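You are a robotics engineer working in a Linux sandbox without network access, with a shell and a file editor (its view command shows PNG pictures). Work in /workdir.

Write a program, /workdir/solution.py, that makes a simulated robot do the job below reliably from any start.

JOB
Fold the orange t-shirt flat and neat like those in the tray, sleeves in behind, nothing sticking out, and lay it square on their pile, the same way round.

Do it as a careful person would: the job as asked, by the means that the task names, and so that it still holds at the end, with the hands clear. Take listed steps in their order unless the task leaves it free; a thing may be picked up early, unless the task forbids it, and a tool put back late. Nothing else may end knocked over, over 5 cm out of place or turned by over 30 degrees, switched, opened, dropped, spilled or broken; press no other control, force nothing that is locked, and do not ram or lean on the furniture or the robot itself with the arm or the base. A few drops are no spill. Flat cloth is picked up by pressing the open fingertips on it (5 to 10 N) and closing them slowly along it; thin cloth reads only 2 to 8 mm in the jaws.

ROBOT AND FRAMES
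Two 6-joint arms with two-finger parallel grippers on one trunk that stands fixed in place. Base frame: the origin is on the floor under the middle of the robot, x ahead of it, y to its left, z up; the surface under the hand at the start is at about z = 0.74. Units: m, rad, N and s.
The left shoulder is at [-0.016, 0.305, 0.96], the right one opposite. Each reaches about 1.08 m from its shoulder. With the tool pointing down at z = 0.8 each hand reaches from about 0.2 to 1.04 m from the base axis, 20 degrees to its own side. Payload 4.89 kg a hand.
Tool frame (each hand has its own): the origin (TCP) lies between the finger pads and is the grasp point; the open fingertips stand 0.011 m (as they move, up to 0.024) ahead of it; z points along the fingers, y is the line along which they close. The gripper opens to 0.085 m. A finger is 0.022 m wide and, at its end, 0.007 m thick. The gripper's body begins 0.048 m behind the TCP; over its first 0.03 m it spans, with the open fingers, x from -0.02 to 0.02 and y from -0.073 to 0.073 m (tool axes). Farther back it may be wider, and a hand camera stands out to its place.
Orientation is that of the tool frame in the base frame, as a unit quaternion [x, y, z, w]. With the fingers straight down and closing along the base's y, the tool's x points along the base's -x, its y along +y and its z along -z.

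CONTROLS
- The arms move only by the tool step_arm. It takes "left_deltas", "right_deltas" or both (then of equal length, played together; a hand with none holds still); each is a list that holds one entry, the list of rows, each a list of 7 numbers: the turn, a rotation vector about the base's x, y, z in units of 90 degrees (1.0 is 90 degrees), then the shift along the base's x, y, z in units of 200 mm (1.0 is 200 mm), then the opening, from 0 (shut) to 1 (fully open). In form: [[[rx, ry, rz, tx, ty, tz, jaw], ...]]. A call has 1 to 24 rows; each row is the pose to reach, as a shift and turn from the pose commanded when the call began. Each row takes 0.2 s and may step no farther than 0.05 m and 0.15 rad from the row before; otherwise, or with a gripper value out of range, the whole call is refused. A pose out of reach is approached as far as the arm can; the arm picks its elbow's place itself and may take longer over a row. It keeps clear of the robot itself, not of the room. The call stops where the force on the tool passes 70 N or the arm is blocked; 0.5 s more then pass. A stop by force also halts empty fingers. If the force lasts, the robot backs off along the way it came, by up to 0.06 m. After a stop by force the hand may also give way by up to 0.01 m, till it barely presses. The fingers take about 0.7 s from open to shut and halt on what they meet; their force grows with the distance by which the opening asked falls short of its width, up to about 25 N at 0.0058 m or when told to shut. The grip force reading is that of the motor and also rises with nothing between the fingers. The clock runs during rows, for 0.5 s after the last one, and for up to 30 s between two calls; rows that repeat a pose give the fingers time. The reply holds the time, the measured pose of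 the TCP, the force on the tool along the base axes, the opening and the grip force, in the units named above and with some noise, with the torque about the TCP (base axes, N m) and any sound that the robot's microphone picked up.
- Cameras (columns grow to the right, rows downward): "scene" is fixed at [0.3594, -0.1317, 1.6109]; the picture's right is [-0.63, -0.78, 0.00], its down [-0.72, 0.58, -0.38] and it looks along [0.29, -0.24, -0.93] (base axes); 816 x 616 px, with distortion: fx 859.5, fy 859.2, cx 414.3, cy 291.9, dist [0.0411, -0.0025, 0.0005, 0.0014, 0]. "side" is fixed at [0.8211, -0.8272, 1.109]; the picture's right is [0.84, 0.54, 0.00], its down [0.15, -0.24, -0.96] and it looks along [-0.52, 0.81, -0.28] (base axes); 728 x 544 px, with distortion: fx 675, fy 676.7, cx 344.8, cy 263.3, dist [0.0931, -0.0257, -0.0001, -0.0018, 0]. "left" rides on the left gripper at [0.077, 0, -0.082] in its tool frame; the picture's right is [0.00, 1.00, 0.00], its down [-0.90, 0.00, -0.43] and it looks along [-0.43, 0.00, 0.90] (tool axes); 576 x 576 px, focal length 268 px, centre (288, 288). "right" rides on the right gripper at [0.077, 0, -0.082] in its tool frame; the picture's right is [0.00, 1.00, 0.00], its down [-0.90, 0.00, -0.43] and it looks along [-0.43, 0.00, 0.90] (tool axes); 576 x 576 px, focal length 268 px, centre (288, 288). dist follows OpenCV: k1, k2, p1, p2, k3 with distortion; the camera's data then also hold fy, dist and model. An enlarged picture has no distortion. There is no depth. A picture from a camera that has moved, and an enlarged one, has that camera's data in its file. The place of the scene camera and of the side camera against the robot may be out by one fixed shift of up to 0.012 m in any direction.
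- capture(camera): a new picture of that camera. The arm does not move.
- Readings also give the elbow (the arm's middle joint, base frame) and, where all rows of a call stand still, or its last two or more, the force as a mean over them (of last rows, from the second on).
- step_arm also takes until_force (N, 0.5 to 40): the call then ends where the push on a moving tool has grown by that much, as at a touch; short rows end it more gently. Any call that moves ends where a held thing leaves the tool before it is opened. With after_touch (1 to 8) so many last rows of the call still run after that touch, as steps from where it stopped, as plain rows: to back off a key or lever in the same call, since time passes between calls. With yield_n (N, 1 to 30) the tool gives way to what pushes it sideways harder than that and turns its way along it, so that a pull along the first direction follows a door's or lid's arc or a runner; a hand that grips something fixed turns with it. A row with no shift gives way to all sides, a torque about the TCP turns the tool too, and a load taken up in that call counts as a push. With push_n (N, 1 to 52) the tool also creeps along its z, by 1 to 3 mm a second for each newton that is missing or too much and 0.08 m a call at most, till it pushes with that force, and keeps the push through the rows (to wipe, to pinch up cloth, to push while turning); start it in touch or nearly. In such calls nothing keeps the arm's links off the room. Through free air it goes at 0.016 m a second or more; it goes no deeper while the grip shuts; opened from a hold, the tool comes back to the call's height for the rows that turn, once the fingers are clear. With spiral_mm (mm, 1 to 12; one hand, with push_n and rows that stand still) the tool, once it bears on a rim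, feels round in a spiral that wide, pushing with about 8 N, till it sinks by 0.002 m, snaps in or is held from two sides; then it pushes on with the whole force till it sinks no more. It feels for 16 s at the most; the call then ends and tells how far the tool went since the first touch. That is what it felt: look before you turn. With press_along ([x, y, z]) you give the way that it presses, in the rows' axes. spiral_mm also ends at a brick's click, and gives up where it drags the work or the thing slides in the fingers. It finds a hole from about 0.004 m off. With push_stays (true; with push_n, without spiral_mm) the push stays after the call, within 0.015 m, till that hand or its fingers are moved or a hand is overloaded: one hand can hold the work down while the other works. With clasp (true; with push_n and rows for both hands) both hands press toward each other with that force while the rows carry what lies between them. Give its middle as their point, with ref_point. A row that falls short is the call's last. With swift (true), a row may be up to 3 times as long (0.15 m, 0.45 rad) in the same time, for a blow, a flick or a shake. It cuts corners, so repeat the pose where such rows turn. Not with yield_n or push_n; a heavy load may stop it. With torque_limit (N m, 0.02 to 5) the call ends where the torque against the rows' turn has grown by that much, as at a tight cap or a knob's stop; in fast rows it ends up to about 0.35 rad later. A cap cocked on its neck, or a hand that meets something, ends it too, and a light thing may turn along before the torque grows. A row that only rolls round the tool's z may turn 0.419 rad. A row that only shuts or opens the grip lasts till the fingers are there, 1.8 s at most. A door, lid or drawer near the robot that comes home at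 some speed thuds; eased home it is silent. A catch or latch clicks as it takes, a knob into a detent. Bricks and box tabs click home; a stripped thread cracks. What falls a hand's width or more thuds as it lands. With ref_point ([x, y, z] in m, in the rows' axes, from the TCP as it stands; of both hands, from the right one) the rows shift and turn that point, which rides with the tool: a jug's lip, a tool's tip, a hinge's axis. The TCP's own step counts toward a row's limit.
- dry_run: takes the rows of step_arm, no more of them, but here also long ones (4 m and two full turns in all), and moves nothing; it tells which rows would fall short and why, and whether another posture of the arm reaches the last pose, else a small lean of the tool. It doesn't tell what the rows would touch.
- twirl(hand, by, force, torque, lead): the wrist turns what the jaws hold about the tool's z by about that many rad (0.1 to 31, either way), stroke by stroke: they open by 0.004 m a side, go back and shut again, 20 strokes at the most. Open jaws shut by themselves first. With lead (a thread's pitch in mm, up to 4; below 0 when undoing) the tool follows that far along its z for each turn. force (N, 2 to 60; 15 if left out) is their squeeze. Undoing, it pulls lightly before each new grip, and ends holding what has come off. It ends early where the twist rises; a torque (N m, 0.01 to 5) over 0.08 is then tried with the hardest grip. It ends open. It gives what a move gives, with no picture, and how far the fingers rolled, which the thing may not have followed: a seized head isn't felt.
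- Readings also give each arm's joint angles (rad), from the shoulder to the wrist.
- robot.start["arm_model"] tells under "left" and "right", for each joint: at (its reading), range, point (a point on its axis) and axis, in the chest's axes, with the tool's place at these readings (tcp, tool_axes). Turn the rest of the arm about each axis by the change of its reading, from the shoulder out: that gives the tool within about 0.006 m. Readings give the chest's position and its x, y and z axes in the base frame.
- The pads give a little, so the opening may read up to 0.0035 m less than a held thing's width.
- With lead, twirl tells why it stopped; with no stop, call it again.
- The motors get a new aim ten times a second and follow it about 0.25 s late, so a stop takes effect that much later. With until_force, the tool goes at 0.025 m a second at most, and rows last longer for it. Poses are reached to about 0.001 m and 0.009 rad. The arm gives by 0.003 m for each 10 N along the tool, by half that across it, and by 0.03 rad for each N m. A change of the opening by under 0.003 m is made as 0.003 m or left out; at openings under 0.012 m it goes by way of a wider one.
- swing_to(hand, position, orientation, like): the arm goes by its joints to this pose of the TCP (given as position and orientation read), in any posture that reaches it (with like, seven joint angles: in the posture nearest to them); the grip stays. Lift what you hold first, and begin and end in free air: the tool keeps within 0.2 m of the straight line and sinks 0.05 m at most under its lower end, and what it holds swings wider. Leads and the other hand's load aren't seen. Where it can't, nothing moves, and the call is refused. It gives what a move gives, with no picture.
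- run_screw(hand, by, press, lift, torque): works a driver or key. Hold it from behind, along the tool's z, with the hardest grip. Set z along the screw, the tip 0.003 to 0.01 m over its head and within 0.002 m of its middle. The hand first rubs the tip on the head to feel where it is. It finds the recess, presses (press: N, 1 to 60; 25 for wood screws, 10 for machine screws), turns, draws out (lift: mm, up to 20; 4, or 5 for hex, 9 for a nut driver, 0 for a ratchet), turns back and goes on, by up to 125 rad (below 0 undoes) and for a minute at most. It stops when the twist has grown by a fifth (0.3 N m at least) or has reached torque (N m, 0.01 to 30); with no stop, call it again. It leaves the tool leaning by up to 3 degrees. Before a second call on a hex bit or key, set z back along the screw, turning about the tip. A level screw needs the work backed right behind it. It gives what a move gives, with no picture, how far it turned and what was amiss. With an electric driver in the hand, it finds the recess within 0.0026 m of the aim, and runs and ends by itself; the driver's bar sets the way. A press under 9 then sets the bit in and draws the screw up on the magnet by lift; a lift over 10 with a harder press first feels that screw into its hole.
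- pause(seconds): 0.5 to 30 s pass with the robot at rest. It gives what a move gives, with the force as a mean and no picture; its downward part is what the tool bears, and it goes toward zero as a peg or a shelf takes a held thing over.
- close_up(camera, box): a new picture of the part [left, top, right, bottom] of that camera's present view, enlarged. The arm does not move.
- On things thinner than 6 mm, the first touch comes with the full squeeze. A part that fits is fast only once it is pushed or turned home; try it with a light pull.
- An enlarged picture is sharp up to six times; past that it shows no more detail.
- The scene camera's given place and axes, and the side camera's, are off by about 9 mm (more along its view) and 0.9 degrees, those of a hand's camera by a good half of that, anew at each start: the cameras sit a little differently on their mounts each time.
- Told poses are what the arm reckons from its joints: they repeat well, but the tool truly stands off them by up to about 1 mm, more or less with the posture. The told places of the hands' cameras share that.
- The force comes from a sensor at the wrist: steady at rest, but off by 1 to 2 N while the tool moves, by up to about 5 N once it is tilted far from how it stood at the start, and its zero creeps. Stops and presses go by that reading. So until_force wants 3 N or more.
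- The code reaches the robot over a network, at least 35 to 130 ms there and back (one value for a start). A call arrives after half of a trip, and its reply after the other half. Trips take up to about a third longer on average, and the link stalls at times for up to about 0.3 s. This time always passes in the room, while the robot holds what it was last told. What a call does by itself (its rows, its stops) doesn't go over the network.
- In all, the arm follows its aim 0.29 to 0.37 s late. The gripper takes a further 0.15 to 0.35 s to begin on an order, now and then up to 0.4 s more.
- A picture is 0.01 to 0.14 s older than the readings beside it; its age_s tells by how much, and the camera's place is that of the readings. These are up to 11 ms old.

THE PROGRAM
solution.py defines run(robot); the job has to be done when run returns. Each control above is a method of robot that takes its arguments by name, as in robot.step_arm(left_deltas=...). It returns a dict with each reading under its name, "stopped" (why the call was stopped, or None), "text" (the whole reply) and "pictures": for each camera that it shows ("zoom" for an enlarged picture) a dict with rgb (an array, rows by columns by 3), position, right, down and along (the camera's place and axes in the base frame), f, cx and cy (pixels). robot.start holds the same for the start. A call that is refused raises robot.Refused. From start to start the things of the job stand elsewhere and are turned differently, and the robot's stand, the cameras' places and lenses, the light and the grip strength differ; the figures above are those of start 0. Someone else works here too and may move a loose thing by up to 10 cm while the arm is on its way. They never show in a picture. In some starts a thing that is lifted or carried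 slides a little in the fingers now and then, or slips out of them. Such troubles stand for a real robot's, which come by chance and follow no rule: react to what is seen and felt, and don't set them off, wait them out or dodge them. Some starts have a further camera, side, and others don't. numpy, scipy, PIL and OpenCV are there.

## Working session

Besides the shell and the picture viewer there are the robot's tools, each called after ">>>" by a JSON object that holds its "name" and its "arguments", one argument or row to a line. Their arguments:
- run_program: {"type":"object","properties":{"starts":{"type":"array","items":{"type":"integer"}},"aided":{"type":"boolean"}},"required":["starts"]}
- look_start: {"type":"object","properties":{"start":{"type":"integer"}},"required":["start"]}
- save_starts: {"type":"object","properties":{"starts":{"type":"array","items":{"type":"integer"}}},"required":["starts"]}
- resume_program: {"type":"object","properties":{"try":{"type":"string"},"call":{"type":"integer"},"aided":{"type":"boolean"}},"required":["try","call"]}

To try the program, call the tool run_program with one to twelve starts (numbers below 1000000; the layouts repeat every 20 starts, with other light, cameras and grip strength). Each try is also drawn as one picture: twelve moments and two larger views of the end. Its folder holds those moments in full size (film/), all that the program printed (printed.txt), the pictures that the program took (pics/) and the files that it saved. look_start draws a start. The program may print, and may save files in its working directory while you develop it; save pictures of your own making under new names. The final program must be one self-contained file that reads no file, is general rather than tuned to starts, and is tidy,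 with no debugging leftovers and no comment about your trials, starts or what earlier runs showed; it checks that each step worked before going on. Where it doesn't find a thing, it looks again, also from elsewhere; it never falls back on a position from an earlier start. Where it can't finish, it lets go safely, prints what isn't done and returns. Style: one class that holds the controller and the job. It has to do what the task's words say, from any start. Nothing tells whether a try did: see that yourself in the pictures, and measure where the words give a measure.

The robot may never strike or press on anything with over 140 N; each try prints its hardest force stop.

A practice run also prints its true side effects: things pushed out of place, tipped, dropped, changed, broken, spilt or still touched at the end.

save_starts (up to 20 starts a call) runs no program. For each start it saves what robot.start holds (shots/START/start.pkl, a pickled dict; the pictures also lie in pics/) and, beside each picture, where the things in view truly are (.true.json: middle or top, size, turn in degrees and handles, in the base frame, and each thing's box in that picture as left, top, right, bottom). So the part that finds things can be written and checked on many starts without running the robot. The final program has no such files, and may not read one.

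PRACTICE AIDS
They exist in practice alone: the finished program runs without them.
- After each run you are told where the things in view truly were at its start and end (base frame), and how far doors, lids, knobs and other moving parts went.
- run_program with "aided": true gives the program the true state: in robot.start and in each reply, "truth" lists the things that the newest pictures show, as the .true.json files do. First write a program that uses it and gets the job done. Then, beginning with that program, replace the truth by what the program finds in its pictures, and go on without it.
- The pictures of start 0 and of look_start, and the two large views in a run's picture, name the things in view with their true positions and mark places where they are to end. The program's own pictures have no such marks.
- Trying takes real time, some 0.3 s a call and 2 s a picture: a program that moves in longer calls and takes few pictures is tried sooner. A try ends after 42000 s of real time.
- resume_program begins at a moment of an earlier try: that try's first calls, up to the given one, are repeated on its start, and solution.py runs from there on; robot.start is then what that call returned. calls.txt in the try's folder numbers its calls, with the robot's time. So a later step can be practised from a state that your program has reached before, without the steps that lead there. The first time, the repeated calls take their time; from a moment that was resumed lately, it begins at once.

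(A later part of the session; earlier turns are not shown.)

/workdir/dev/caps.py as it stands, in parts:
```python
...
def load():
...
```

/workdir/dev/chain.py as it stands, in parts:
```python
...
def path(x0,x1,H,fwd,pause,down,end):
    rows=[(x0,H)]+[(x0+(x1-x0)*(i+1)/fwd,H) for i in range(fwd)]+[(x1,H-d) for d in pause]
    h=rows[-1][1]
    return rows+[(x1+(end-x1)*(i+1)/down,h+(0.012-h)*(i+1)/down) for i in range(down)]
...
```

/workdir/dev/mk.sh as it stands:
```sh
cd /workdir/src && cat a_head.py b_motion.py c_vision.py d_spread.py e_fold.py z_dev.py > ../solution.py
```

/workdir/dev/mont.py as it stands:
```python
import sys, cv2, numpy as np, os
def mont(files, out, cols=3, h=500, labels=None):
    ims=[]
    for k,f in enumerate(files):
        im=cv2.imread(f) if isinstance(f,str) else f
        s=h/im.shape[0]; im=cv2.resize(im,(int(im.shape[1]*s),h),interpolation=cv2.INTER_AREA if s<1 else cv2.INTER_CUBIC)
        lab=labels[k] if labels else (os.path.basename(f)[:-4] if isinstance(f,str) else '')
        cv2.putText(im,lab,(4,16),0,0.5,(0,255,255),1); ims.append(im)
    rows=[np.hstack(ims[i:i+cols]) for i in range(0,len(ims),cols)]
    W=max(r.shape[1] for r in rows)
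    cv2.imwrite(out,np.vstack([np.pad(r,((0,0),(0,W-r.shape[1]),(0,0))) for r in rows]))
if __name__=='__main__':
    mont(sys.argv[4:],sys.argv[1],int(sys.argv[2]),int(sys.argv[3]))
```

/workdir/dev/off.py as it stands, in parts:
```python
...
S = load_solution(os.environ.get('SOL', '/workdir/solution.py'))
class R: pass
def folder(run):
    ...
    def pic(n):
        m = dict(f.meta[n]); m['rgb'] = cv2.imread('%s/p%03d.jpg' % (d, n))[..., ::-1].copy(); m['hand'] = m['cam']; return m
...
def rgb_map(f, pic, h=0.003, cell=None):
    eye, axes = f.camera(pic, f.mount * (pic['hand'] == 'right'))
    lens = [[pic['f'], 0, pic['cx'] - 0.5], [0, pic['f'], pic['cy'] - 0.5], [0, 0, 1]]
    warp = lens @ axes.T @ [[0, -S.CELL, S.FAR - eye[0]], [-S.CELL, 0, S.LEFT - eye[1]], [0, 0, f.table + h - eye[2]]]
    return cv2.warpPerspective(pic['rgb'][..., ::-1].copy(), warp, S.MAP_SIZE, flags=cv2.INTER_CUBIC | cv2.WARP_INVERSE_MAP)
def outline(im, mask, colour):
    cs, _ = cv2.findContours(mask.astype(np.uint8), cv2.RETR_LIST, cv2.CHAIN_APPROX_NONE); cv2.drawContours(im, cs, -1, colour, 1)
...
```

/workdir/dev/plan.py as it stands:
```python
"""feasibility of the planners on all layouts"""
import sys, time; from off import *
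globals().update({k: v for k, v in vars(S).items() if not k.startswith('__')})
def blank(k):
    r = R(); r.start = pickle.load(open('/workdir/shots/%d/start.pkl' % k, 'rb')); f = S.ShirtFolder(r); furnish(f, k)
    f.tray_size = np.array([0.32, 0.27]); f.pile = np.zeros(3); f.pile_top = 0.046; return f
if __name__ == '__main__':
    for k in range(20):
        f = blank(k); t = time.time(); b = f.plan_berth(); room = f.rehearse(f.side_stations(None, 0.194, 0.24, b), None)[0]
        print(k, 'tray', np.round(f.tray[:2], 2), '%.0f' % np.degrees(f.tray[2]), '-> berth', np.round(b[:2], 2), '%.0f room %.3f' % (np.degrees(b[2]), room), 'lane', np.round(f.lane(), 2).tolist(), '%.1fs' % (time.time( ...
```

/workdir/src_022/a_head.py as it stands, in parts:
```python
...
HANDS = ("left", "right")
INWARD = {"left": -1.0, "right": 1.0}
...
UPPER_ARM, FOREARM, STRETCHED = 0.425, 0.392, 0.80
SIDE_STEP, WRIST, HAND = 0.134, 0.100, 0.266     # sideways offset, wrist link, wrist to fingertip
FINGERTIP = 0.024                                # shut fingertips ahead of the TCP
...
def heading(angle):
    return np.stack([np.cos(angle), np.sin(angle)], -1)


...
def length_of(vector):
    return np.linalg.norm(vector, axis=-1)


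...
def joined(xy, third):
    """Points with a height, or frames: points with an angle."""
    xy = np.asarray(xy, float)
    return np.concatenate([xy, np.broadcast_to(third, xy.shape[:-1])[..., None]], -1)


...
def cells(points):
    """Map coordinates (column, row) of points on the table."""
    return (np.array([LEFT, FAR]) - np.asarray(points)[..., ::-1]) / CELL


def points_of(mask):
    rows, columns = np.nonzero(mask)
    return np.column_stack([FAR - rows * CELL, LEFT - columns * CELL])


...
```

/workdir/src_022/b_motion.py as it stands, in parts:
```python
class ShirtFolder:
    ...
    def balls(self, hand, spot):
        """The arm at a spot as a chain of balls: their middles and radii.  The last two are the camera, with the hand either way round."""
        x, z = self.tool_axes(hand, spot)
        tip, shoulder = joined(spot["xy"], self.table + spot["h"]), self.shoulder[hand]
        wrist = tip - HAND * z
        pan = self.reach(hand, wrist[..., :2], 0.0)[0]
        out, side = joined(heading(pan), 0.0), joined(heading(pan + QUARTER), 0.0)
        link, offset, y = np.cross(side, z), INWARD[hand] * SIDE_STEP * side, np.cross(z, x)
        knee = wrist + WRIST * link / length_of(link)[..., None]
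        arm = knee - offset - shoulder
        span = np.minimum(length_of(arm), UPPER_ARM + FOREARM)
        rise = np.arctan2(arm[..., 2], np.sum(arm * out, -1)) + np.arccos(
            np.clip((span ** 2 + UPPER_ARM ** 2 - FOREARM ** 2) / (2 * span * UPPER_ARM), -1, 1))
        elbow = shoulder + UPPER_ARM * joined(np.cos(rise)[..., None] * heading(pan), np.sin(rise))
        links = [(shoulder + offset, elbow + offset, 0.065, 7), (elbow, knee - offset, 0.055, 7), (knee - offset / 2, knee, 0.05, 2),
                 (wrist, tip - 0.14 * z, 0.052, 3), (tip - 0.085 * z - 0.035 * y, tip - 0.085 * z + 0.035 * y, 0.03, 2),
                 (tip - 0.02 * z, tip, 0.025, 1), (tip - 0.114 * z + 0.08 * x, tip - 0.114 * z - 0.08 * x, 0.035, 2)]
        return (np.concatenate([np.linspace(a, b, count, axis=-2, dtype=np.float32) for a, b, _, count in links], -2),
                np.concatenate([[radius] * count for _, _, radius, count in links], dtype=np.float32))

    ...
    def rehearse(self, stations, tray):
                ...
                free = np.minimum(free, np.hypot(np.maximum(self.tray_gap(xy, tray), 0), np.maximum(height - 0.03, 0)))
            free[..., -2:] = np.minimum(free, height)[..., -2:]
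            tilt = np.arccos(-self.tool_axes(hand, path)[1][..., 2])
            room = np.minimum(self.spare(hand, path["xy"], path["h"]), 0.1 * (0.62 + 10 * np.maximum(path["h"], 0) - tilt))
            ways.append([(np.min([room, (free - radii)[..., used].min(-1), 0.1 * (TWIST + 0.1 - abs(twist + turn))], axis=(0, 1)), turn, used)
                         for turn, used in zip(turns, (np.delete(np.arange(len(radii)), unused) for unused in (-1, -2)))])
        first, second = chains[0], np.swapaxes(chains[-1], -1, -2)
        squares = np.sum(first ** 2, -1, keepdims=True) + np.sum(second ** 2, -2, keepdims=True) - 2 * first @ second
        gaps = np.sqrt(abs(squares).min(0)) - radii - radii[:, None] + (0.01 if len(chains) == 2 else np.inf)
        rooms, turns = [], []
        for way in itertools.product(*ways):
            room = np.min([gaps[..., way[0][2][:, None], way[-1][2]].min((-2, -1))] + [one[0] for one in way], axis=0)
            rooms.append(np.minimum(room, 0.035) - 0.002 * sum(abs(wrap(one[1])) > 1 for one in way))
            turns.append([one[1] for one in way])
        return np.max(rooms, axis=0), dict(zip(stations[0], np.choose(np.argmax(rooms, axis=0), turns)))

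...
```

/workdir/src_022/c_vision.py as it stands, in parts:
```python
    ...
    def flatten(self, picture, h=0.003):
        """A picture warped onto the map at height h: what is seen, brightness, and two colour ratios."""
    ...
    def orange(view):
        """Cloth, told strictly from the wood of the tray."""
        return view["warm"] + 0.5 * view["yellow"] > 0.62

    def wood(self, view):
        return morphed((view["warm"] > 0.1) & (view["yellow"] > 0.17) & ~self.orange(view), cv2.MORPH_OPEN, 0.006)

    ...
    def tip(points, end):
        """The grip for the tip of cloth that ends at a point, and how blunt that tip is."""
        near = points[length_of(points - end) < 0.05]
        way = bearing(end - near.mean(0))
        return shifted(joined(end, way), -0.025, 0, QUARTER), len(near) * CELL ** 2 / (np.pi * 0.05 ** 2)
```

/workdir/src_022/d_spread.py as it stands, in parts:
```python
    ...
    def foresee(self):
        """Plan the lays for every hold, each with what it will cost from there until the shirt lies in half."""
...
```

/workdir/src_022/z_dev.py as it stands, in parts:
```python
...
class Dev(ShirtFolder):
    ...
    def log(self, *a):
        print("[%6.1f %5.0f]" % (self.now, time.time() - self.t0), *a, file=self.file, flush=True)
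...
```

```bash
cd /workdir && python3 - <<'E'
import re
s=open('src/b_motion.py').read()
a=s.index("        elbow = shoulder + UPPER_ARM"); b=s.index("        return (np.concatenate([np.linspace(a, b, count")
s=s[:a]+'''        upper = UPPER_ARM * joined(np.cos(rise)[..., None] * heading(pan), np.sin(rise))
        elbow, bar = shoulder + upper, tip - 0.088 * z
        links = [(shoulder + 0.3 * offset, shoulder + offset + 0.1 * upper, 0.091, 2),
                 (shoulder + offset + 0.33 * upper, elbow + offset - 0.33 * upper, 0.054, 3),
                 (elbow + 0.65 * offset - 0.02 * upper, elbow + 1.2 * offset - 0.07 * upper, 0.087, 2),
                 (0.77 * elbow + 0.23 * (knee - offset), knee - offset, 0.046, 6), (knee - offset / 2, knee, 0.048, 2),
                 (wrist + 0.04 * link, wrist - 0.03 * z, 0.042, 2), (wrist + 0.025 * z, tip - 0.13 * z, 0.043, 3),
                 (bar - 0.047 * y, bar + 0.047 * y, 0.03, 2), (tip - 0.03 * z, tip, 0.028, 1),
                 (tip - 0.114 * z + 0.08 * x, tip - 0.114 * z - 0.08 * x, 0.03, 2)]
'''+s[b:]
s=s.replace("        link, offset, y = np.cross(side, z), INWARD[hand] * SIDE_STEP * side, np.cross(z, x)\n        knee = wrist + WRIST * link / length_of(link)[..., None]\n",
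"        link, offset, y = np.cross(side, z), INWARD[hand] * SIDE_STEP * side, np.cross(z, x)\n        link /= length_of(link)[..., None]\n        knee = wrist + WRIST * link\n")
s=s.replace("+ (0.01 if len(chains) == 2 else np.inf)","+ (0.0 if len(chains) == 2 else np.inf)")
open('src/b_motion.py','w').write(s)
E
sh dev/mk.sh; cat > dev/ballcheck.py <<'E'
import sys; sys.path.insert(0,'/workdir/dev')
import caps, numpy as np
from plan import *
D=caps.load(); hit=np.array([s[2] for s in D])>0; f=blank(0); out=[]
for i,h in enumerate(HANDS):
    p=np.array([s[i][0] for s in D]); R=np.array([s[i][1] for s in D]); tip=p+FINGERTIP*R[...,2]
    f.tool_axes=lambda hand,spot: (R[...,0],R[...,2])
    out.append(f.balls(h,dict(xy=tip[:,:2],h=tip[:,2]-f.table)))
(a,r),(b,_)=out; G=length_of(a[:,:-1,None]-b[:,None,:-1])-r[:-1,None]-r[:-1]; n=len(r)-1
G[:,-5:,-5:]=1; g=G.min((1,2)); k=G.reshape(len(g),-1).argmin(1)
print(n+1,np.round(np.percentile(g[hit],[0,1,10,50,90,99,100])*1000,1))
for j in range(n):
    m=hit&((k//n==j)|(k%n==j))
    if m.any(): print(j,m.sum(),np.round(np.percentile(g[m],[0,10,50,90,100])*1000))
E
cd dev && python3 ballcheck.py
```

```text
25 [-36.2 -21.2 -11.4  -3.8   9.8  22.3  33.7]
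0 1 [-12. -12. -12. -12. -12.]
1 94 [-19. -15.  -2.  11.  27.]
2 21 [-13. -11.   1.   7.  11.]
3 57 [-11.  -8.  -1.   6.  11.]
4 34 [-17. -11.  -4.   4.   9.]
5 16 [-21. -16.  -7.   4.  13.]
6 527 [-21.  -9.  -4.   4.  22.]
7 5 [-3. -1.  5.  8.  9.]
8 30 [-16.  -7.  -2.   6.  20.]
9 37 [-15.  -9.   2.  11.  26.]
10 26 [-9. -1.  4. 14. 17.]
11 6 [ 6.  7. 11. 21. 29.]
12 35 [-5. -0. 16. 27. 34.]
13 10 [-15.  -2.   5.  18.  18.]
14 931 [-27. -10.  -4.  11.  31.]
15 134 [-17.  -7.  -3.   1.  26.]
16 686 [-28. -11.  -3.   8.  27.]
17 493 [-19. -10.  -4.   6.  24.]
18 437 [-36. -15.  -5.   6.  22.]
19 122 [-22. -11.   8.  17.  34.]
20 203 [-35. -15.  -2.  10.  29.]
21 185 [-36. -13.  -2.  12.  31.]
22 80 [-27. -13.   4.  22.  29.]
23 293 [-28. -18. -10.  -2.  17.]
```

```bash
cd /workdir && python3 - <<'E'
s=open('src/b_motion.py').read()
s=s.replace("(0.77 * elbow + 0.23 * (knee - offset), knee - offset, 0.046, 6), (knee - offset / 2, knee, 0.048, 2),","(0.77 * elbow + 0.23 * (knee - offset), knee - offset, 0.048, 6), (knee - offset, knee + 0.015 * link, 0.053, 3),")
s=s.replace("(wrist + 0.04 * link, wrist - 0.03 * z, 0.042, 2), (wrist + 0.025 * z, tip - 0.13 * z, 0.043, 3),","(wrist + 0.05 * link, wrist - 0.03 * z, 0.043, 2), (wrist + 0.02 * z, tip - 0.12 * z, 0.045, 3),")
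s=s.replace("(bar - 0.047 * y, bar + 0.047 * y, 0.03, 2), (tip - 0.03 * z, tip, 0.028, 1),","(bar - 0.047 * y, bar + 0.047 * y, 0.033, 2), (tip - 0.03 * z, tip, 0.03, 1),")
s=s.replace("tip - 0.114 * z - 0.08 * x, 0.03, 2)]","tip - 0.114 * z - 0.08 * x, 0.028, 2)]")
s=s.replace("shoulder + offset + 0.1 * upper, 0.091, 2)","shoulder + offset + 0.1 * upper, 0.095, 2)").replace("0.33 * upper, 0.054, 3)","0.33 * upper, 0.056, 3)").replace("0.07 * upper, 0.087, 2)","0.07 * upper, 0.088, 2)")
open('src/b_motion.py','w').write(s)
E
sh dev/mk.sh; cd dev; python3 ballcheck.py | head -1
cat > tubeval.py <<'E'
import sys; from plan import *
def summary(f):
    f.plans={}; f.foresee(); o=[]
    for names in (("cuff","hem"),("hem","cuff"),("hem","hem"),("shoulder","shoulder"),("cuff","cuff"),("hem","shoulder"),("shoulder","hem"),("waist","waist")):
        o.append("/".join("%.1f"%min(f.plans[names,s,up][1].min() for s in (1,-1)) for up in (True,False)))
    return " ".join("%9s"%x for x in o)
for k in map(int,sys.argv[1:]):
    f=blank(k); print(k,'tub ',summary(f),flush=True)
    f.room=np.ones_like(f.room); print(k,'none',summary(f),flush=True)
E
(OMP_NUM_THREADS=1 python3 tubeval.py 0 1 2 3 4 5 6 7 8 9 > /tmp/a.txt &  OMP_NUM_THREADS=1 python3 tubeval.py 10 11 12 13 14 15 16 17 18 19 > /tmp/b.txt; wait); echo "        cuff-hem  hem-cuff   hem-hem     sh-sh cuff-cuff    hem-sh    sh-hem     waist"; cat /tmp/a.txt /tmp/b.txt
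```

```text
26 [-45.  -26.4 -16.7  -8.1  -0.1  12.3  22.7]
        cuff-hem  hem-cuff   hem-hem     sh-sh cuff-cuff    hem-sh    sh-hem     waist
0 tub    2.4/3.6   2.5/4.8   1.7/3.2   1.8/3.4   1.7/3.2   1.8/3.5   1.8/3.2   0.5/inf
0 none   1.2/2.2   1.2/2.3   1.2/2.2   1.2/2.2   1.2/2.2   1.2/2.3   1.2/2.2   0.2/inf
1 tub    4.8/6.9   3.4/7.0   2.6/5.6   2.8/4.5   3.1/4.7   3.1/6.2   3.7/5.6   0.9/inf
1 none   1.4/2.4   1.4/2.4   1.4/2.4   1.4/2.4   1.4/2.4   1.4/2.4   1.4/2.4   0.4/inf
2 tub    2.0/3.2   1.6/3.5   1.6/2.9   1.5/3.0   1.5/2.9   1.5/3.0   1.5/2.9   0.5/inf
2 none   1.1/2.1   1.1/2.1   1.1/2.1   1.1/2.1   1.1/2.1   1.1/2.1   1.1/2.1   0.1/inf
3 tub    7.4/7.9   5.9/7.8   3.5/5.7   3.9/6.0   3.8/5.3   3.8/6.5   4.9/6.1   1.5/inf
3 none   1.2/2.2   1.2/2.4   1.2/2.2   1.2/2.2   1.2/2.2   1.2/2.4   1.2/2.2   0.2/inf
4 tub    1.1/2.2   1.1/2.2   1.1/2.2   1.1/2.2   1.2/2.2   1.1/2.2   1.1/2.1   0.1/inf
4 none   1.1/2.1   1.1/2.1   1.1/2.1   1.1/2.1   1.1/2.1   1.1/2.1   1.1/2.1   0.1/inf
5 tub    7.8/9.5   5.1/8.4   8.7/8.3   9.3/9.8   6.0/7.3   4.0/6.5   6.8/9.4   1.6/inf
5 none   1.2/2.2   1.2/2.2   1.2/2.2   1.2/2.2   1.2/2.2   1.2/2.2   1.2/2.2   0.2/inf
6 tub    7.0/6.9   4.0/6.3   6.6/6.4   2.9/4.9   4.2/4.3   2.9/4.9   4.9/6.2   1.4/inf
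6 none   1.2/2.2   1.2/2.3   1.2/2.2   1.2/2.2   1.2/2.2   1.2/2.3   1.2/2.2   0.2/inf
7 tub    1.3/2.6   1.3/2.6   1.4/2.6   1.4/2.6   1.3/2.6   1.2/2.5   1.2/2.4   0.2/inf
7 none   1.2/2.2   1.2/2.2   1.2/2.2   1.2/2.2   1.2/2.2   1.2/2.2   1.2/2.2   0.2/inf
8 tub    1.3/2.2   1.1/2.4   1.1/2.2   1.1/2.1   1.2/2.2   1.1/2.3   1.1/2.2   0.1/inf
8 none   1.1/2.1   1.1/2.1   1.1/2.1   1.1/2.1   1.1/2.1   1.1/2.1   1.1/2.1   0.1/inf
9 tub    2.7/3.8   1.3/3.7   1.8/2.9   1.5/3.1   1.7/2.6   1.4/3.2   2.0/3.3   0.2/inf
9 none   1.2/2.2   1.2/2.2   1.2/2.2   1.2/2.2   1.2/2.2   1.2/2.2   1.2/2.2   0.2/inf
10 tub    2.7/3.8   2.6/4.3   2.9/4.0   2.3/3.9   2.0/3.5   1.9/3.6   2.1/3.7   0.9/inf
10 none   1.1/2.0   1.0/2.1   1.0/2.0   1.0/2.0   1.0/2.0   1.0/2.1   1.1/2.0   0.0/inf
11 tub    1.6/3.0   1.2/2.9   1.5/2.6   1.3/2.7   1.4/2.5   1.2/2.7   1.3/2.6   0.2/inf
11 none   1.2/2.2   1.2/2.2   1.2/2.2   1.2/2.2   1.2/2.2   1.2/2.2   1.2/2.2   0.2/inf
12 tub    1.5/2.6   1.1/2.7   1.3/2.5   1.2/2.6   1.4/2.4   1.1/2.7   1.3/2.5   0.1/inf
12 none   1.1/2.1   1.1/2.1   1.1/2.1   1.1/2.1   1.1/2.1   1.1/2.1   1.1/2.1   0.1/inf
13 tub    2.0/3.0   1.3/3.1   1.5/2.7   1.3/2.8   1.4/2.6   1.2/2.7   1.3/2.7   0.2/inf
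13 none   1.1/2.1   1.1/2.2   1.1/2.1   1.1/2.1   1.1/2.1   1.1/2.2   1.1/2.1   0.1/inf
14 tub    1.2/2.5   1.2/2.4   1.3/2.4   1.2/2.3   1.3/2.5   1.3/2.4   1.2/2.5   0.2/inf
14 none   1.2/2.2   1.2/2.2   1.2/2.2   1.2/2.2   1.2/2.2   1.2/2.2   1.2/2.2   0.2/inf
15 tub    1.4/2.3   1.2/2.9   1.1/2.3   1.1/2.3   1.2/2.3   1.1/2.5   1.1/2.2   0.1/inf
15 none   1.1/2.1   1.1/2.1   1.1/2.1   1.1/2.1   1.1/2.1   1.1/2.1   1.1/2.1   0.1/inf
16 tub    1.2/2.3   1.2/2.6   1.3/2.6   1.2/2.5   1.2/2.5   1.2/2.6   1.2/2.3   0.2/inf
16 none   1.1/2.1   1.1/2.2   1.1/2.1   1.1/2.1   1.1/2.1   1.1/2.2   1.1/2.1   0.1/inf
17 tub    1.8/2.7   1.2/2.7   1.2/2.6   1.2/2.6   1.3/2.5   1.2/2.7   1.2/2.5   0.2/inf
17 none   1.1/2.1   1.1/2.2   1.1/2.1   1.1/2.1   1.1/2.1   1.1/2.2   1.1/2.1   0.1/inf
18 tub    1.8/2.9   1.5/3.6   1.4/2.9   1.4/2.7   1.4/2.7   1.5/2.8   1.3/2.6   0.3/inf
18 none   1.1/2.1   1.1/2.2   1.1/2.1   1.1/2.1   1.1/2.1   1.1/2.2   1.1/2.1   0.1/inf
19 tub    1.8/2.6   1.5/3.8   1.3/2.6   1.3/2.6   1.3/2.7   1.3/2.7   1.3/2.4   0.2/inf
19 none   1.1/2.1   1.1/2.2   1.1/2.1   1.1/2.1   1.1/2.1   1.1/2.2   1.1/2.1   0.1/inf
```

```bash
cd /workdir/dev
cat > tubs.py <<'E'
import glob,json,numpy as np
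def truth(k,name):
    for f in glob.glob(f'/workdir/shots/{k}/pics/*.true.json'):
        for t in json.load(open(f))['things']:
            if t['name']==name: return t
if __name__=='__main__':
  from plan import *
  for k in range(20):
    t=truth(k,'wash tub'); f=blank(k); top=points_of(f.edge>0); h=truth(k,'orange t-shirt')
    if t is None: p=points_of(f.room<0); t=dict(centre=np.round(p.mean(0),2).tolist(),yaw=None,size=None)
    c=np.array(t['centre'][:2]); print(k,t['centre'],t['yaw'],t.get('size'),'left wall %.2f right wall %.2f'%tuple(length_of(c+(0,d)-f.shoulder['right'][:2]) for d in(.15,-.08)),'table x %.2f %.2f y %.2f %.2f'%(top[:,0].min(),top[:,0].max(),top[:,1].min(),top[:,1].max()),'tray',np.round(f.tray,2),'heap',h['centre'][:2])
E
python3 tubs.py
```

```text
0 [0.868, -0.115, 0.782] -90.0 [0.23, 0.3, 0.085] left wall 0.93 right wall 0.84 table x 0.33 1.12 y -1.12 0.07 tray [ 0.53 -0.86  0.19] heap [0.561, -0.43]
1 [0.741, -0.009, 0.782] -106.0 [0.23, 0.3, 0.085] left wall 0.88 right wall 0.76 table x 0.32 1.03 y -1.03 0.18 tray [ 0.46 -0.68  0.24] heap [0.461, -0.33]
2 [0.865, -0.038, 0.782] -82.0 [0.23, 0.3, 0.085] left wall 0.96 right wall 0.86 table x 0.31 1.08 y -1.08 0.12 tray [ 0.48 -0.78  0.24] heap [0.511, -0.38]
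3 [0.824, -0.146, 0.782] -87.0 [0.23, 0.3, 0.085] left wall 0.87 right wall 0.79 table x 0.30 1.07 y -1.18 0.01 tray [ 0.52 -0.94  0.01] heap [0.529, -0.46]
4 [0.98, 0.08] None None left wall 1.13 right wall 1.01 table x 0.36 1.17 y -0.98 0.22 tray [ 0.56 -0.7   0.08] heap [0.611, -0.28]
5 [0.767, -0.114, 0.782] -110.0 [0.23, 0.3, 0.085] left wall 0.84 right wall 0.74 table x 0.35 1.02 y -1.13 0.07 tray [ 0.49 -0.86  0.03] heap [0.479, -0.41]
6 [0.767, -0.067, 0.782] -91.0 [0.23, 0.3, 0.085] left wall 0.87 right wall 0.76 table x 0.29 1.02 y -1.13 0.07 tray [ 0.43 -0.84  0.21] heap [0.461, -0.43]
7 [1.03, 0.02] None None left wall 1.14 right wall 1.03 table x 0.43 1.22 y -1.02 0.17 tray [ 0.65 -0.76 -0.22] heap [0.661, -0.33]
8 [0.9, 0.03] None None left wall 1.03 right wall 0.92 table x 0.26 1.08 y -1.06 0.17 tray [ 0.5  -0.75 -0.09] heap [0.529, -0.31]
9 [0.86, -0.03] None None left wall 0.97 right wall 0.86 table x 0.32 1.11 y -1.09 0.11 tray [ 0.52 -0.8   0.09] heap [0.579, -0.36]
10 [0.941, -0.076, 0.782] -94.0 [0.23, 0.3, 0.085] left wall 1.01 right wall 0.92 table x 0.42 1.22 y -1.12 0.07 tray [ 0.66 -0.8   0.07] heap [0.661, -0.43]
11 [0.846, 0.012, 0.782] -92.0 [0.23, 0.3, 0.085] left wall 0.98 right wall 0.86 table x 0.32 1.12 y -1.03 0.17 tray [ 0.56 -0.79  0.15] heap [0.561, -0.33]
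12 [0.87, 0.04] None None left wall 1.01 right wall 0.89 table x 0.32 1.12 y -1.03 0.17 tray [ 0.54 -0.78 -0.24] heap [0.561, -0.33]
13 [0.89, -0.01] None None left wall 1.00 right wall 0.89 table x 0.32 1.14 y -1.10 0.12 tray [ 0.56 -0.84 -0.31] heap [0.579, -0.36]
14 [0.864, 0.048, 0.782] -82.0 [0.23, 0.3, 0.085] left wall 1.01 right wall 0.89 table x 0.32 1.13 y -0.97 0.23 tray [ 0.52 -0.67  0.12] heap [0.561, -0.28]
15 [0.93, -0.04] None None left wall 1.02 right wall 0.92 table x 0.32 1.11 y -1.07 0.12 tray [ 0.53 -0.82 -0.07] heap [0.579, -0.36]
16 [0.98, -0.07] None None left wall 1.05 right wall 0.96 table x 0.36 1.17 y -1.11 0.08 tray [ 0.57 -0.85  0.05] heap [0.629, -0.41]
17 [0.864, -0.027, 0.782] -89.0 [0.23, 0.3, 0.085] left wall 0.97 right wall 0.86 table x 0.32 1.13 y -1.07 0.12 tray [ 0.58 -0.78  0.02] heap [0.561, -0.38]
18 [0.895, -0.114, 0.782] -71.0 [0.23, 0.3, 0.085] left wall 0.95 right wall 0.86 table x 0.32 1.13 y -1.14 0.07 tray [ 0.54 -0.79 -0.13] heap [0.579, -0.41]
19 [0.89, -0.098, 0.782] -99.0 [0.23, 0.3, 0.085] left wall 0.95 right wall 0.86 table x 0.32 1.12 y -1.12 0.07 tray [ 0.57 -0.87 -0.1 ] heap [0.579, -0.41]
```

```bash
cd /workdir && sed -n '/^\[ *284.1.*SLIDE/,/TROUBLE/p' runs/022_start201/log.txt | cut -c1-220; python3 dev/mont.py view/a.png 3 420 start0/pics/000_side.png runs/022_start201/film/11*.png runs/022_start218/film/11*.png
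```

```text
[ 284.1  1622] SLIDE [ 0.443 -0.276 -0.088] to [ 0.44  -0.69   0.249]
[ 286.0  1623]   #153 right_d,swift rows 5 dt 1.9  | r [0.486, -0.276, 1.18] w0.0852 F[-0.5, 0.1, 0.5]
[ 288.2  1625]   #155 right_d,swift rows 7 dt 2.2  | r [0.472, -0.137, 0.86] w0.0852 F[-0.4, 0.2, 0.5]
[ 293.0  1628]   #156 right_d,until_f rows 6 dt 4.8 stopped in row 6 (right hand): the force on the tool changed by as much as was asked; the commanded pose now l | r [0.472, -0.137, 0.765] w0.0856 F[-0.6, 0.2, 2.3]
[ 295.8  1636]   #157 right_d,swift rows 10 dt 2.8  | r [0.501, -0.294, 1.184] w0.0852 F[-0.3, 0.3, 0.3]
[ 297.9  1638]   #159 right_d,swift rows 7 dt 2.1  | r [0.47, -0.14, 0.864] w0.0852 F[0.0, -0.1, 0.2]
[ 302.9  1642]   #160 right_d,until_f rows 6 dt 5.0 stopped in row 6 (right hand): the force on the tool changed by as much as was asked; the commanded pose now l | r [0.471, -0.14, 0.765] w0.0852 F[-1.3, 0.4, 1.9]
[ 305.6  1650]   #161 right_d,swift rows 10 dt 2.7  | r [0.5, -0.296, 1.184] w0.0852 F[0.3, 0.0, 0.4]
[ 307.9  1652]   #163 right_d,swift rows 7 dt 2.3  | r [0.47, -0.14, 0.864] w0.0852 F[-0.5, 0.2, 0.6]
[ 312.8  1656]   #164 right_d,until_f rows 6 dt 4.9 stopped in row 6 (right hand): the force on the tool changed by as much as was asked; the commanded pose now l | r [0.47, -0.14, 0.765] w0.0852 F[-1.2, 0.3, 2.6]
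[ 315.6  1662]   #165 right_d,swift rows 10 dt 2.8  | r [0.5, -0.295, 1.184] w0.0852 F[-0.4, 0.1, -0.2]
[ 317.8  1664]   #167 right_d,swift rows 7 dt 2.2  | r [0.471, -0.14, 0.864] w0.0852 F[-0.3, 0.2, 0.4]
[ 322.7  1668]   #168 right_d,until_f rows 6 dt 4.9 stopped in row 6 (right hand): the force on the tool changed by as much as was asked; the commanded pose now l | r [0.471, -0.14, 0.765] w0.0852 F[-0.3, 0.1, 2.2]
[ 322.7  1668] TROUBLE the tray could not be slid into place
```

```bash
cd /workdir && cat dev/off.py; python3 - <<'E'
import pickle
for s,c in ((201,154),(218,None),(216,None)):
    m=pickle.load(open(f'runs/022_start{s}/meta.pkl','rb'))['meta']
    print(s,[(x['n'],x['call']) for x in m if (c and abs(x['call']-c)<6)], len(m))
E
grep -n "SLIDE\|TROUBLE" runs/022_start218/log.txt | head -8 | cut -c1-150; grep "TROUBLE\|CAL" runs/022_start216/log.txt | head -5
```

```text
"""offline access to a run's pictures through the solution's vision code"""
import sys, pickle, cv2, numpy as np, importlib.util
sys.path.insert(0,'/workdir/dev')
from mont import mont
def load_solution(path='/workdir/solution.py'):
    spec = importlib.util.spec_from_file_location('sol', path); m = importlib.util.module_from_spec(spec); spec.loader.exec_module(m); return m
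import os
S = load_solution(os.environ.get('SOL', '/workdir/solution.py'))
class R: pass
def folder(run):
    d = '/workdir/runs/' + run
    pk = pickle.load(open(d + '/meta.pkl', 'rb'))
    k = int(run.split('start')[-1].split('_')[0]) % 20
    r = R(); r.start = pickle.load(open('/workdir/shots/%d/start.pkl' % k, 'rb'))
    f = S.ShirtFolder(r); f.meta = {m['n']: m for m in pk['meta']}; f.dir = d; f.tint = pk['tint']
    last = pk['meta'][-1]; f.mount, f.table = last['mount'], last['table']
    def pic(n):
        m = dict(f.meta[n]); m['rgb'] = cv2.imread('%s/p%03d.jpg' % (d, n))[..., ::-1].copy(); m['hand'] = m['cam']; return m
    f.pic = pic
    return f
def feed(f, numbers):
    it = iter(numbers); f.photo = lambda *a, **k: f.pic(next(it))
def rgb_map(f, pic, h=0.003, cell=None):
    eye, axes = f.camera(pic, f.mount * (pic['hand'] == 'right'))
    lens = [[pic['f'], 0, pic['cx'] - 0.5], [0, pic['f'], pic['cy'] - 0.5], [0, 0, 1]]
    warp = lens @ axes.T @ [[0, -S.CELL, S.FAR - eye[0]], [-S.CELL, 0, S.LEFT - eye[1]], [0, 0, f.table + h - eye[2]]]
    return cv2.warpPerspective(pic['rgb'][..., ::-1].copy(), warp, S.MAP_SIZE, flags=cv2.INTER_CUBIC | cv2.WARP_INVERSE_MAP)
def outline(im, mask, colour):
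    cs, _ = cv2.findContours(mask.astype(np.uint8), cv2.RETR_LIST, cv2.CHAIN_APPROX_NONE); cv2.drawContours(im, cs, -1, colour, 1)
def in_frame(f, pic, frame, res=0.001, box=(-0.06, 0.54, -0.33, 0.33), h=0.003):
    """picture warped into a shirt frame: collar up"""
    eye, axes = f.camera(pic, f.mount * (pic['hand'] == 'right'))
    U, V = np.meshgrid(np.arange(box[1], box[0], -res), np.arange(box[3], box[2], -res), indexing='ij')
    P = np.dstack([S.placed(frame, np.dstack([U, V])), np.full_like(U, f.table + h)])
    d = (P - eye) @ axes
    uv = (d[..., :2] / d[..., 2:] * pic['f'] + [pic['cx'] - 0.5, pic['cy'] - 0.5]).astype(np.float32)
    im = cv2.remap(pic['rgb'][..., ::-1].copy(), uv[..., 0], uv[..., 1], cv2.INTER_CUBIC)
    to = lambda p: np.round(np.stack([(box[3] - np.asarray(p)[..., 1]) / res, (box[1] - np.asarray(p)[..., 0]) / res], -1)).astype(np.int32)
    return im, to
def maps(k):
    m=pickle.load(open('/workdir/dev/maps.pkl','rb'))[k]
    return {n:np.unpackbits(v)[:S.MAP_SIZE[0]*S.MAP_SIZE[1]].reshape(S.MAP_SIZE[::-1])>0 for n,v in m.items()}

def furnish(f, k):
    m = maps(k); f.edge = S.depth_in(m['top']); f.tray, f.tray_size = f.box(m['tray'], 0.0); f.tray_size = f.tray_size - 0.016
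    f.room = -S.depth_in(S.hulls([p for p in S.patches(m['things']) if cv2.contourArea(p) * S.CELL ** 2 > 0.01])) - 0.01
201 [(50, 149), (51, 151), (52, 152), (53, 154), (54, 158)] 160
218 [] 192
216 [] 391
304:[ 637.4  3069] SLIDE [ 0.535 -0.785 -0.127] to [ 0.602 -0.493 -0.487]
321:[ 669.9  3143] TROUBLE the left hand holds too little cloth
336:[ 685.9  3180] SLIDE [ 0.6   -0.502 -0.485] to [ 0.602 -0.493 -0.487]
361:[ 726.3  3412] SLIDE [ 0.6   -0.501 -0.486] to [ 0.535 -0.785 -0.127]
374:[ 766.7  3482] TROUBLE the tray could not be slid into place
380:[ 775.3  3493] TROUBLE the shirt was not found on the table
386:[ 782.5  3498] TROUBLE the shirt was not found on the table
392:[ 791.3  3505] TROUBLE the shirt was not found on the table
[  37.2    43] TROUBLE the pile was not seen well enough
[  72.2    82] TROUBLE the pile was not seen well enough
[ 106.7   122] TROUBLE the pile was not seen well enough
[ 141.1   160] TROUBLE the pile was not seen well enough
[ 177.5   199] TROUBLE the pile was not seen well enough
```

```bash
cd /workdir/dev && cat > /tmp/v1.py <<'E'
import sys; sys.path.insert(0,'/workdir/dev')
from off import *
ims=[]
f=folder('022_start218'); n218=[m['n'] for m in f.meta.values() if m.get('tag')=='final'][-1]+1
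for run,n,h in (('022_start201',53,.012),('022_start218',n218,.012),('022_start216',5,.04),('022_start216',7,.04),('022_start216',8,.04),('022_start216',1,.04)):
    f=folder(run); p=f.pic(n); f.at['right']['jaw']=1; v=f.flatten(p,h); im=rgb_map(f,p,h); t=f.meta[max(n,5)]['tray']
    outline(im,f.wood(v),(0,255,0)); outline(im,f.orange(v),(255,0,0))
    c=np.round(S.cells(t[:2])).astype(int); im=np.pad(im,((150,150),(150,150),(0,0)))[c[1]+20:c[1]+280,c[0]+20:c[0]+280]; cv2.imwrite('/tmp/i%d.png'%len(ims),cv2.resize(im,None,fx=2,fy=2)); ims.append('/tmp/i%d.png'%len(ims)); print(run,f.tint)
import os; os.system('python3 /workdir/dev/mont.py /workdir/view/a.png 3 520 '+' '.join(ims))
E
python3 /tmp/v1.py
```

```text
022_start201 [-0.09762192  0.06182861]
022_start218 [-0.06182718  0.09887648]
022_start216 [-0.06023121  0.08195305]
022_start216 [-0.06023121  0.08195305]
022_start216 [-0.06023121  0.08195305]
022_start216 [-0.06023121  0.08195305]
```

View /workdir/view/a.png

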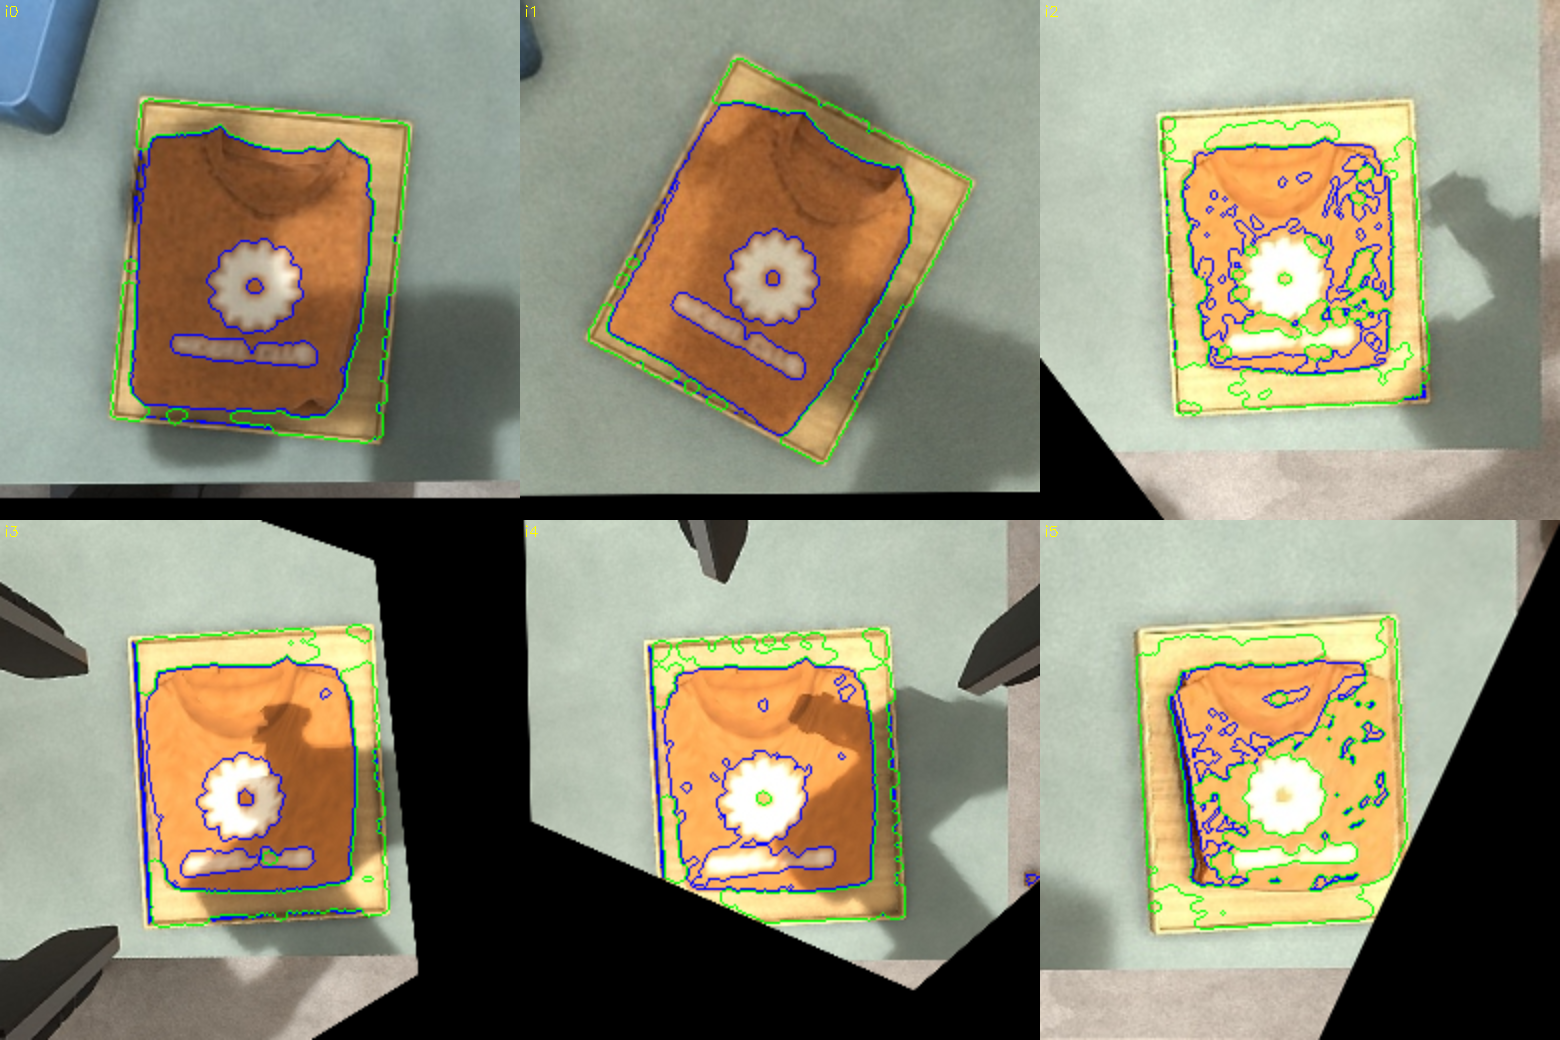

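>>> {"name": "save_starts", "arguments": {
  "starts": [300,301,302,303,304,305,306,307,308,309,310,311,312,313,314,315,316,317,318,319]
}}

```text
shots/300: start.pkl, pics/000_scene.true.json, pics/000_right.true.json, pics/000_left.true.json, pics/000_side.true.json
shots/301: start.pkl, pics/000_scene.true.json, pics/000_right.true.json, pics/000_left.true.json, pics/000_side.true.json
shots/302: start.pkl, pics/000_scene.true.json, pics/000_right.true.json, pics/000_left.true.json, pics/000_side.true.json
shots/303: start.pkl, pics/000_scene.true.json, pics/000_right.true.json, pics/000_left.true.json, pics/000_side.true.json
shots/304: start.pkl, pics/000_scene.true.json, pics/000_right.true.json, pics/000_left.true.json, pics/000_side.true.json
shots/305: start.pkl, pics/000_scene.true.json, pics/000_right.true.json, pics/000_left.true.json, pics/000_side.true.json
shots/306: start.pkl, pics/000_scene.true.json, pics/000_right.true.json, pics/000_left.true.json, pics/000_side.true.json
shots/307: start.pkl, pics/000_scene.true.json, pics/000_right.true.json, pics/000_left.true.json, pics/000_side.true.json
shots/308: start.pkl, pics/000_scene.true.json, pics/000_right.true.json, pics/000_left.true.json, pics/000_side.true.json
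shots/309: start.pkl, pics/000_scene.true.json, pics/000_right.true.json, pics/000_left.true.json, pics/000_side.true.json
shots/310: start.pkl, pics/000_scene.true.json, pics/000_right.true.json, pics/000_left.true.json, pics/000_side.true.json
shots/311: start.pkl, pics/000_scene.true.json, pics/000_right.true.json, pics/000_left.true.json, pics/000_side.true.json
shots/312: start.pkl, pics/000_scene.true.json, pics/000_right.true.json, pics/000_left.true.json, pics/000_side.true.json
shots/313: start.pkl, pics/000_scene.true.json, pics/000_right.true.json, pics/000_left.true.json, pics/000_side.true.json
shots/314: start.pkl, pics/000_scene.true.json, pics/000_right.true.json, pics/000_left.true.json, pics/000_side.true.json
shots/315: start.pkl, pics/000_scene.true.json, pics/000_right.true.json, pics/000_left.true.json, pics/000_side.true.json
shots/316: start.pkl, pics/000_scene.true.json, pics/000_right.true.json, pics/000_left.true.json, pics/000_side.true.json
shots/317: start.pkl, pics/000_scene.true.json, pics/000_right.true.json, pics/000_left.true.json, pics/000_side.true.json
shots/318: start.pkl, pics/000_scene.true.json, pics/000_right.true.json, pics/000_left.true.json, pics/000_side.true.json
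shots/319: start.pkl, pics/000_scene.true.json, pics/000_right.true.json, pics/000_left.true.json, pics/000_side.true.json
```

>>> {"name": "save_starts", "arguments": {
  "starts": [320,321,322,323,324,325,326,327,328,329,330,331,332,333,334,335,336,337,338,339]
}}

```text
shots/320: start.pkl, pics/000_scene.true.json, pics/000_right.true.json, pics/000_left.true.json, pics/000_side.true.json
shots/321: start.pkl, pics/000_scene.true.json, pics/000_right.true.json, pics/000_left.true.json, pics/000_side.true.json
shots/322: start.pkl, pics/000_scene.true.json, pics/000_right.true.json, pics/000_left.true.json, pics/000_side.true.json
shots/323: start.pkl, pics/000_scene.true.json, pics/000_right.true.json, pics/000_left.true.json, pics/000_side.true.json
shots/324: start.pkl, pics/000_scene.true.json, pics/000_right.true.json, pics/000_left.true.json, pics/000_side.true.json
shots/325: start.pkl, pics/000_scene.true.json, pics/000_right.true.json, pics/000_left.true.json, pics/000_side.true.json
shots/326: start.pkl, pics/000_scene.true.json, pics/000_right.true.json, pics/000_left.true.json, pics/000_side.true.json
shots/327: start.pkl, pics/000_scene.true.json, pics/000_right.true.json, pics/000_left.true.json, pics/000_side.true.json
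shots/328: start.pkl, pics/000_scene.true.json, pics/000_right.true.json, pics/000_left.true.json, pics/000_side.true.json
shots/329: start.pkl, pics/000_scene.true.json, pics/000_right.true.json, pics/000_left.true.json, pics/000_side.true.json
shots/330: start.pkl, pics/000_scene.true.json, pics/000_right.true.json, pics/000_left.true.json, pics/000_side.true.json
shots/331: start.pkl, pics/000_scene.true.json, pics/000_right.true.json, pics/000_left.true.json, pics/000_side.true.json
shots/332: start.pkl, pics/000_scene.true.json, pics/000_right.true.json, pics/000_left.true.json, pics/000_side.true.json
shots/333: start.pkl, pics/000_scene.true.json, pics/000_right.true.json, pics/000_left.true.json, pics/000_side.true.json
shots/334: start.pkl, pics/000_scene.true.json, pics/000_right.true.json, pics/000_left.true.json, pics/000_side.true.json
shots/335: start.pkl, pics/000_scene.true.json, pics/000_right.true.json, pics/000_left.true.json, pics/000_side.true.json
shots/336: start.pkl, pics/000_scene.true.json, pics/000_right.true.json, pics/000_left.true.json, pics/000_side.true.json
shots/337: start.pkl, pics/000_scene.true.json, pics/000_right.true.json, pics/000_left.true.json, pics/000_side.true.json
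shots/338: start.pkl, pics/000_scene.true.json, pics/000_right.true.json, pics/000_left.true.json, pics/000_side.true.json
shots/339: start.pkl, pics/000_scene.true.json, pics/000_right.true.json, pics/000_left.true.json, pics/000_side.true.json
```

>>> {"name": "save_starts", "arguments": {
  "starts": [340,341,342,343,344,345,346,347,348,349,350,351,352,353,354,355,356,357,358,359]
}}

```text
shots/340: start.pkl, pics/000_scene.true.json, pics/000_right.true.json, pics/000_left.true.json, pics/000_side.true.json
shots/341: start.pkl, pics/000_scene.true.json, pics/000_right.true.json, pics/000_left.true.json, pics/000_side.true.json
shots/342: start.pkl, pics/000_scene.true.json, pics/000_right.true.json, pics/000_left.true.json, pics/000_side.true.json
shots/343: start.pkl, pics/000_scene.true.json, pics/000_right.true.json, pics/000_left.true.json, pics/000_side.true.json
shots/344: start.pkl, pics/000_scene.true.json, pics/000_right.true.json, pics/000_left.true.json, pics/000_side.true.json
shots/345: start.pkl, pics/000_scene.true.json, pics/000_right.true.json, pics/000_left.true.json, pics/000_side.true.json
shots/346: start.pkl, pics/000_scene.true.json, pics/000_right.true.json, pics/000_left.true.json, pics/000_side.true.json
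shots/347: start.pkl, pics/000_scene.true.json, pics/000_right.true.json, pics/000_left.true.json, pics/000_side.true.json
shots/348: start.pkl, pics/000_scene.true.json, pics/000_right.true.json, pics/000_left.true.json, pics/000_side.true.json
shots/349: start.pkl, pics/000_scene.true.json, pics/000_right.true.json, pics/000_left.true.json, pics/000_side.true.json
shots/350: start.pkl, pics/000_scene.true.json, pics/000_right.true.json, pics/000_left.true.json, pics/000_side.true.json
shots/351: start.pkl, pics/000_scene.true.json, pics/000_right.true.json, pics/000_left.true.json, pics/000_side.true.json
shots/352: start.pkl, pics/000_scene.true.json, pics/000_right.true.json, pics/000_left.true.json, pics/000_side.true.json
shots/353: start.pkl, pics/000_scene.true.json, pics/000_right.true.json, pics/000_left.true.json, pics/000_side.true.json
shots/354: start.pkl, pics/000_scene.true.json, pics/000_right.true.json, pics/000_left.true.json, pics/000_side.true.json
shots/355: start.pkl, pics/000_scene.true.json, pics/000_right.true.json, pics/000_left.true.json, pics/000_side.true.json
shots/356: start.pkl, pics/000_scene.true.json, pics/000_right.true.json, pics/000_left.true.json, pics/000_side.true.json
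shots/357: start.pkl, pics/000_scene.true.json, pics/000_right.true.json, pics/000_left.true.json, pics/000_side.true.json
shots/358: start.pkl, pics/000_scene.true.json, pics/000_right.true.json, pics/000_left.true.json, pics/000_side.true.json
shots/359: start.pkl, pics/000_scene.true.json, pics/000_right.true.json, pics/000_left.true.json, pics/000_side.true.json
```

```bash
cd /workdir
python3 - <<'E'
import pickle,glob,numpy as np,cv2,os
rows=[]
files=[(int(f.split('/')[1]),f) for f in glob.glob('shots/*/pics/000_right.png')]+[(int(f.split('/')[1].split('start')[1]),f) for f in glob.glob('runs/0[12][12]_start[12]??/pics/000_right.png')]
for k,f in files:
    im=cv2.imread(f)[20:330,60:-60,::-1].reshape(-1,3).astype(float); l=np.log(im+4); w=l[:,0]-l[:,1]; y=l[:,1]-l[:,2]
    tab=(abs(w+.07)<.1)&(abs(y-.07)<.1)&(im[:,1]>40)
    t=np.percentile(im[tab],75,axis=0); tw,ty=np.median(w[tab]),np.median(y[tab])
    o=(w-tw>.35)&(y-ty>.15); b=o&(im[:,1]>np.percentile(im[o,1],70)) if o.sum()>100 else o
    rows.append((t[1],k,np.round(t).astype(int).tolist(),round(tw,2),round(ty,2),np.round(np.median(im[b],axis=0)).astype(int).tolist() if b.any() else None,np.round([np.median(w[b])-tw,np.median(y[b])-ty],2).tolist() if b.any() else None))
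rows.sort()
for r in rows[:6]+rows[6:-14:8]+rows[-14:]: print(*r[1:])
print(len(rows))
E
```

```text
Traceback (most recent call last):
  File "<stdin>", line 7, in <module>
IndexError: index -1 is out of bounds for axis 0 with size 0
```

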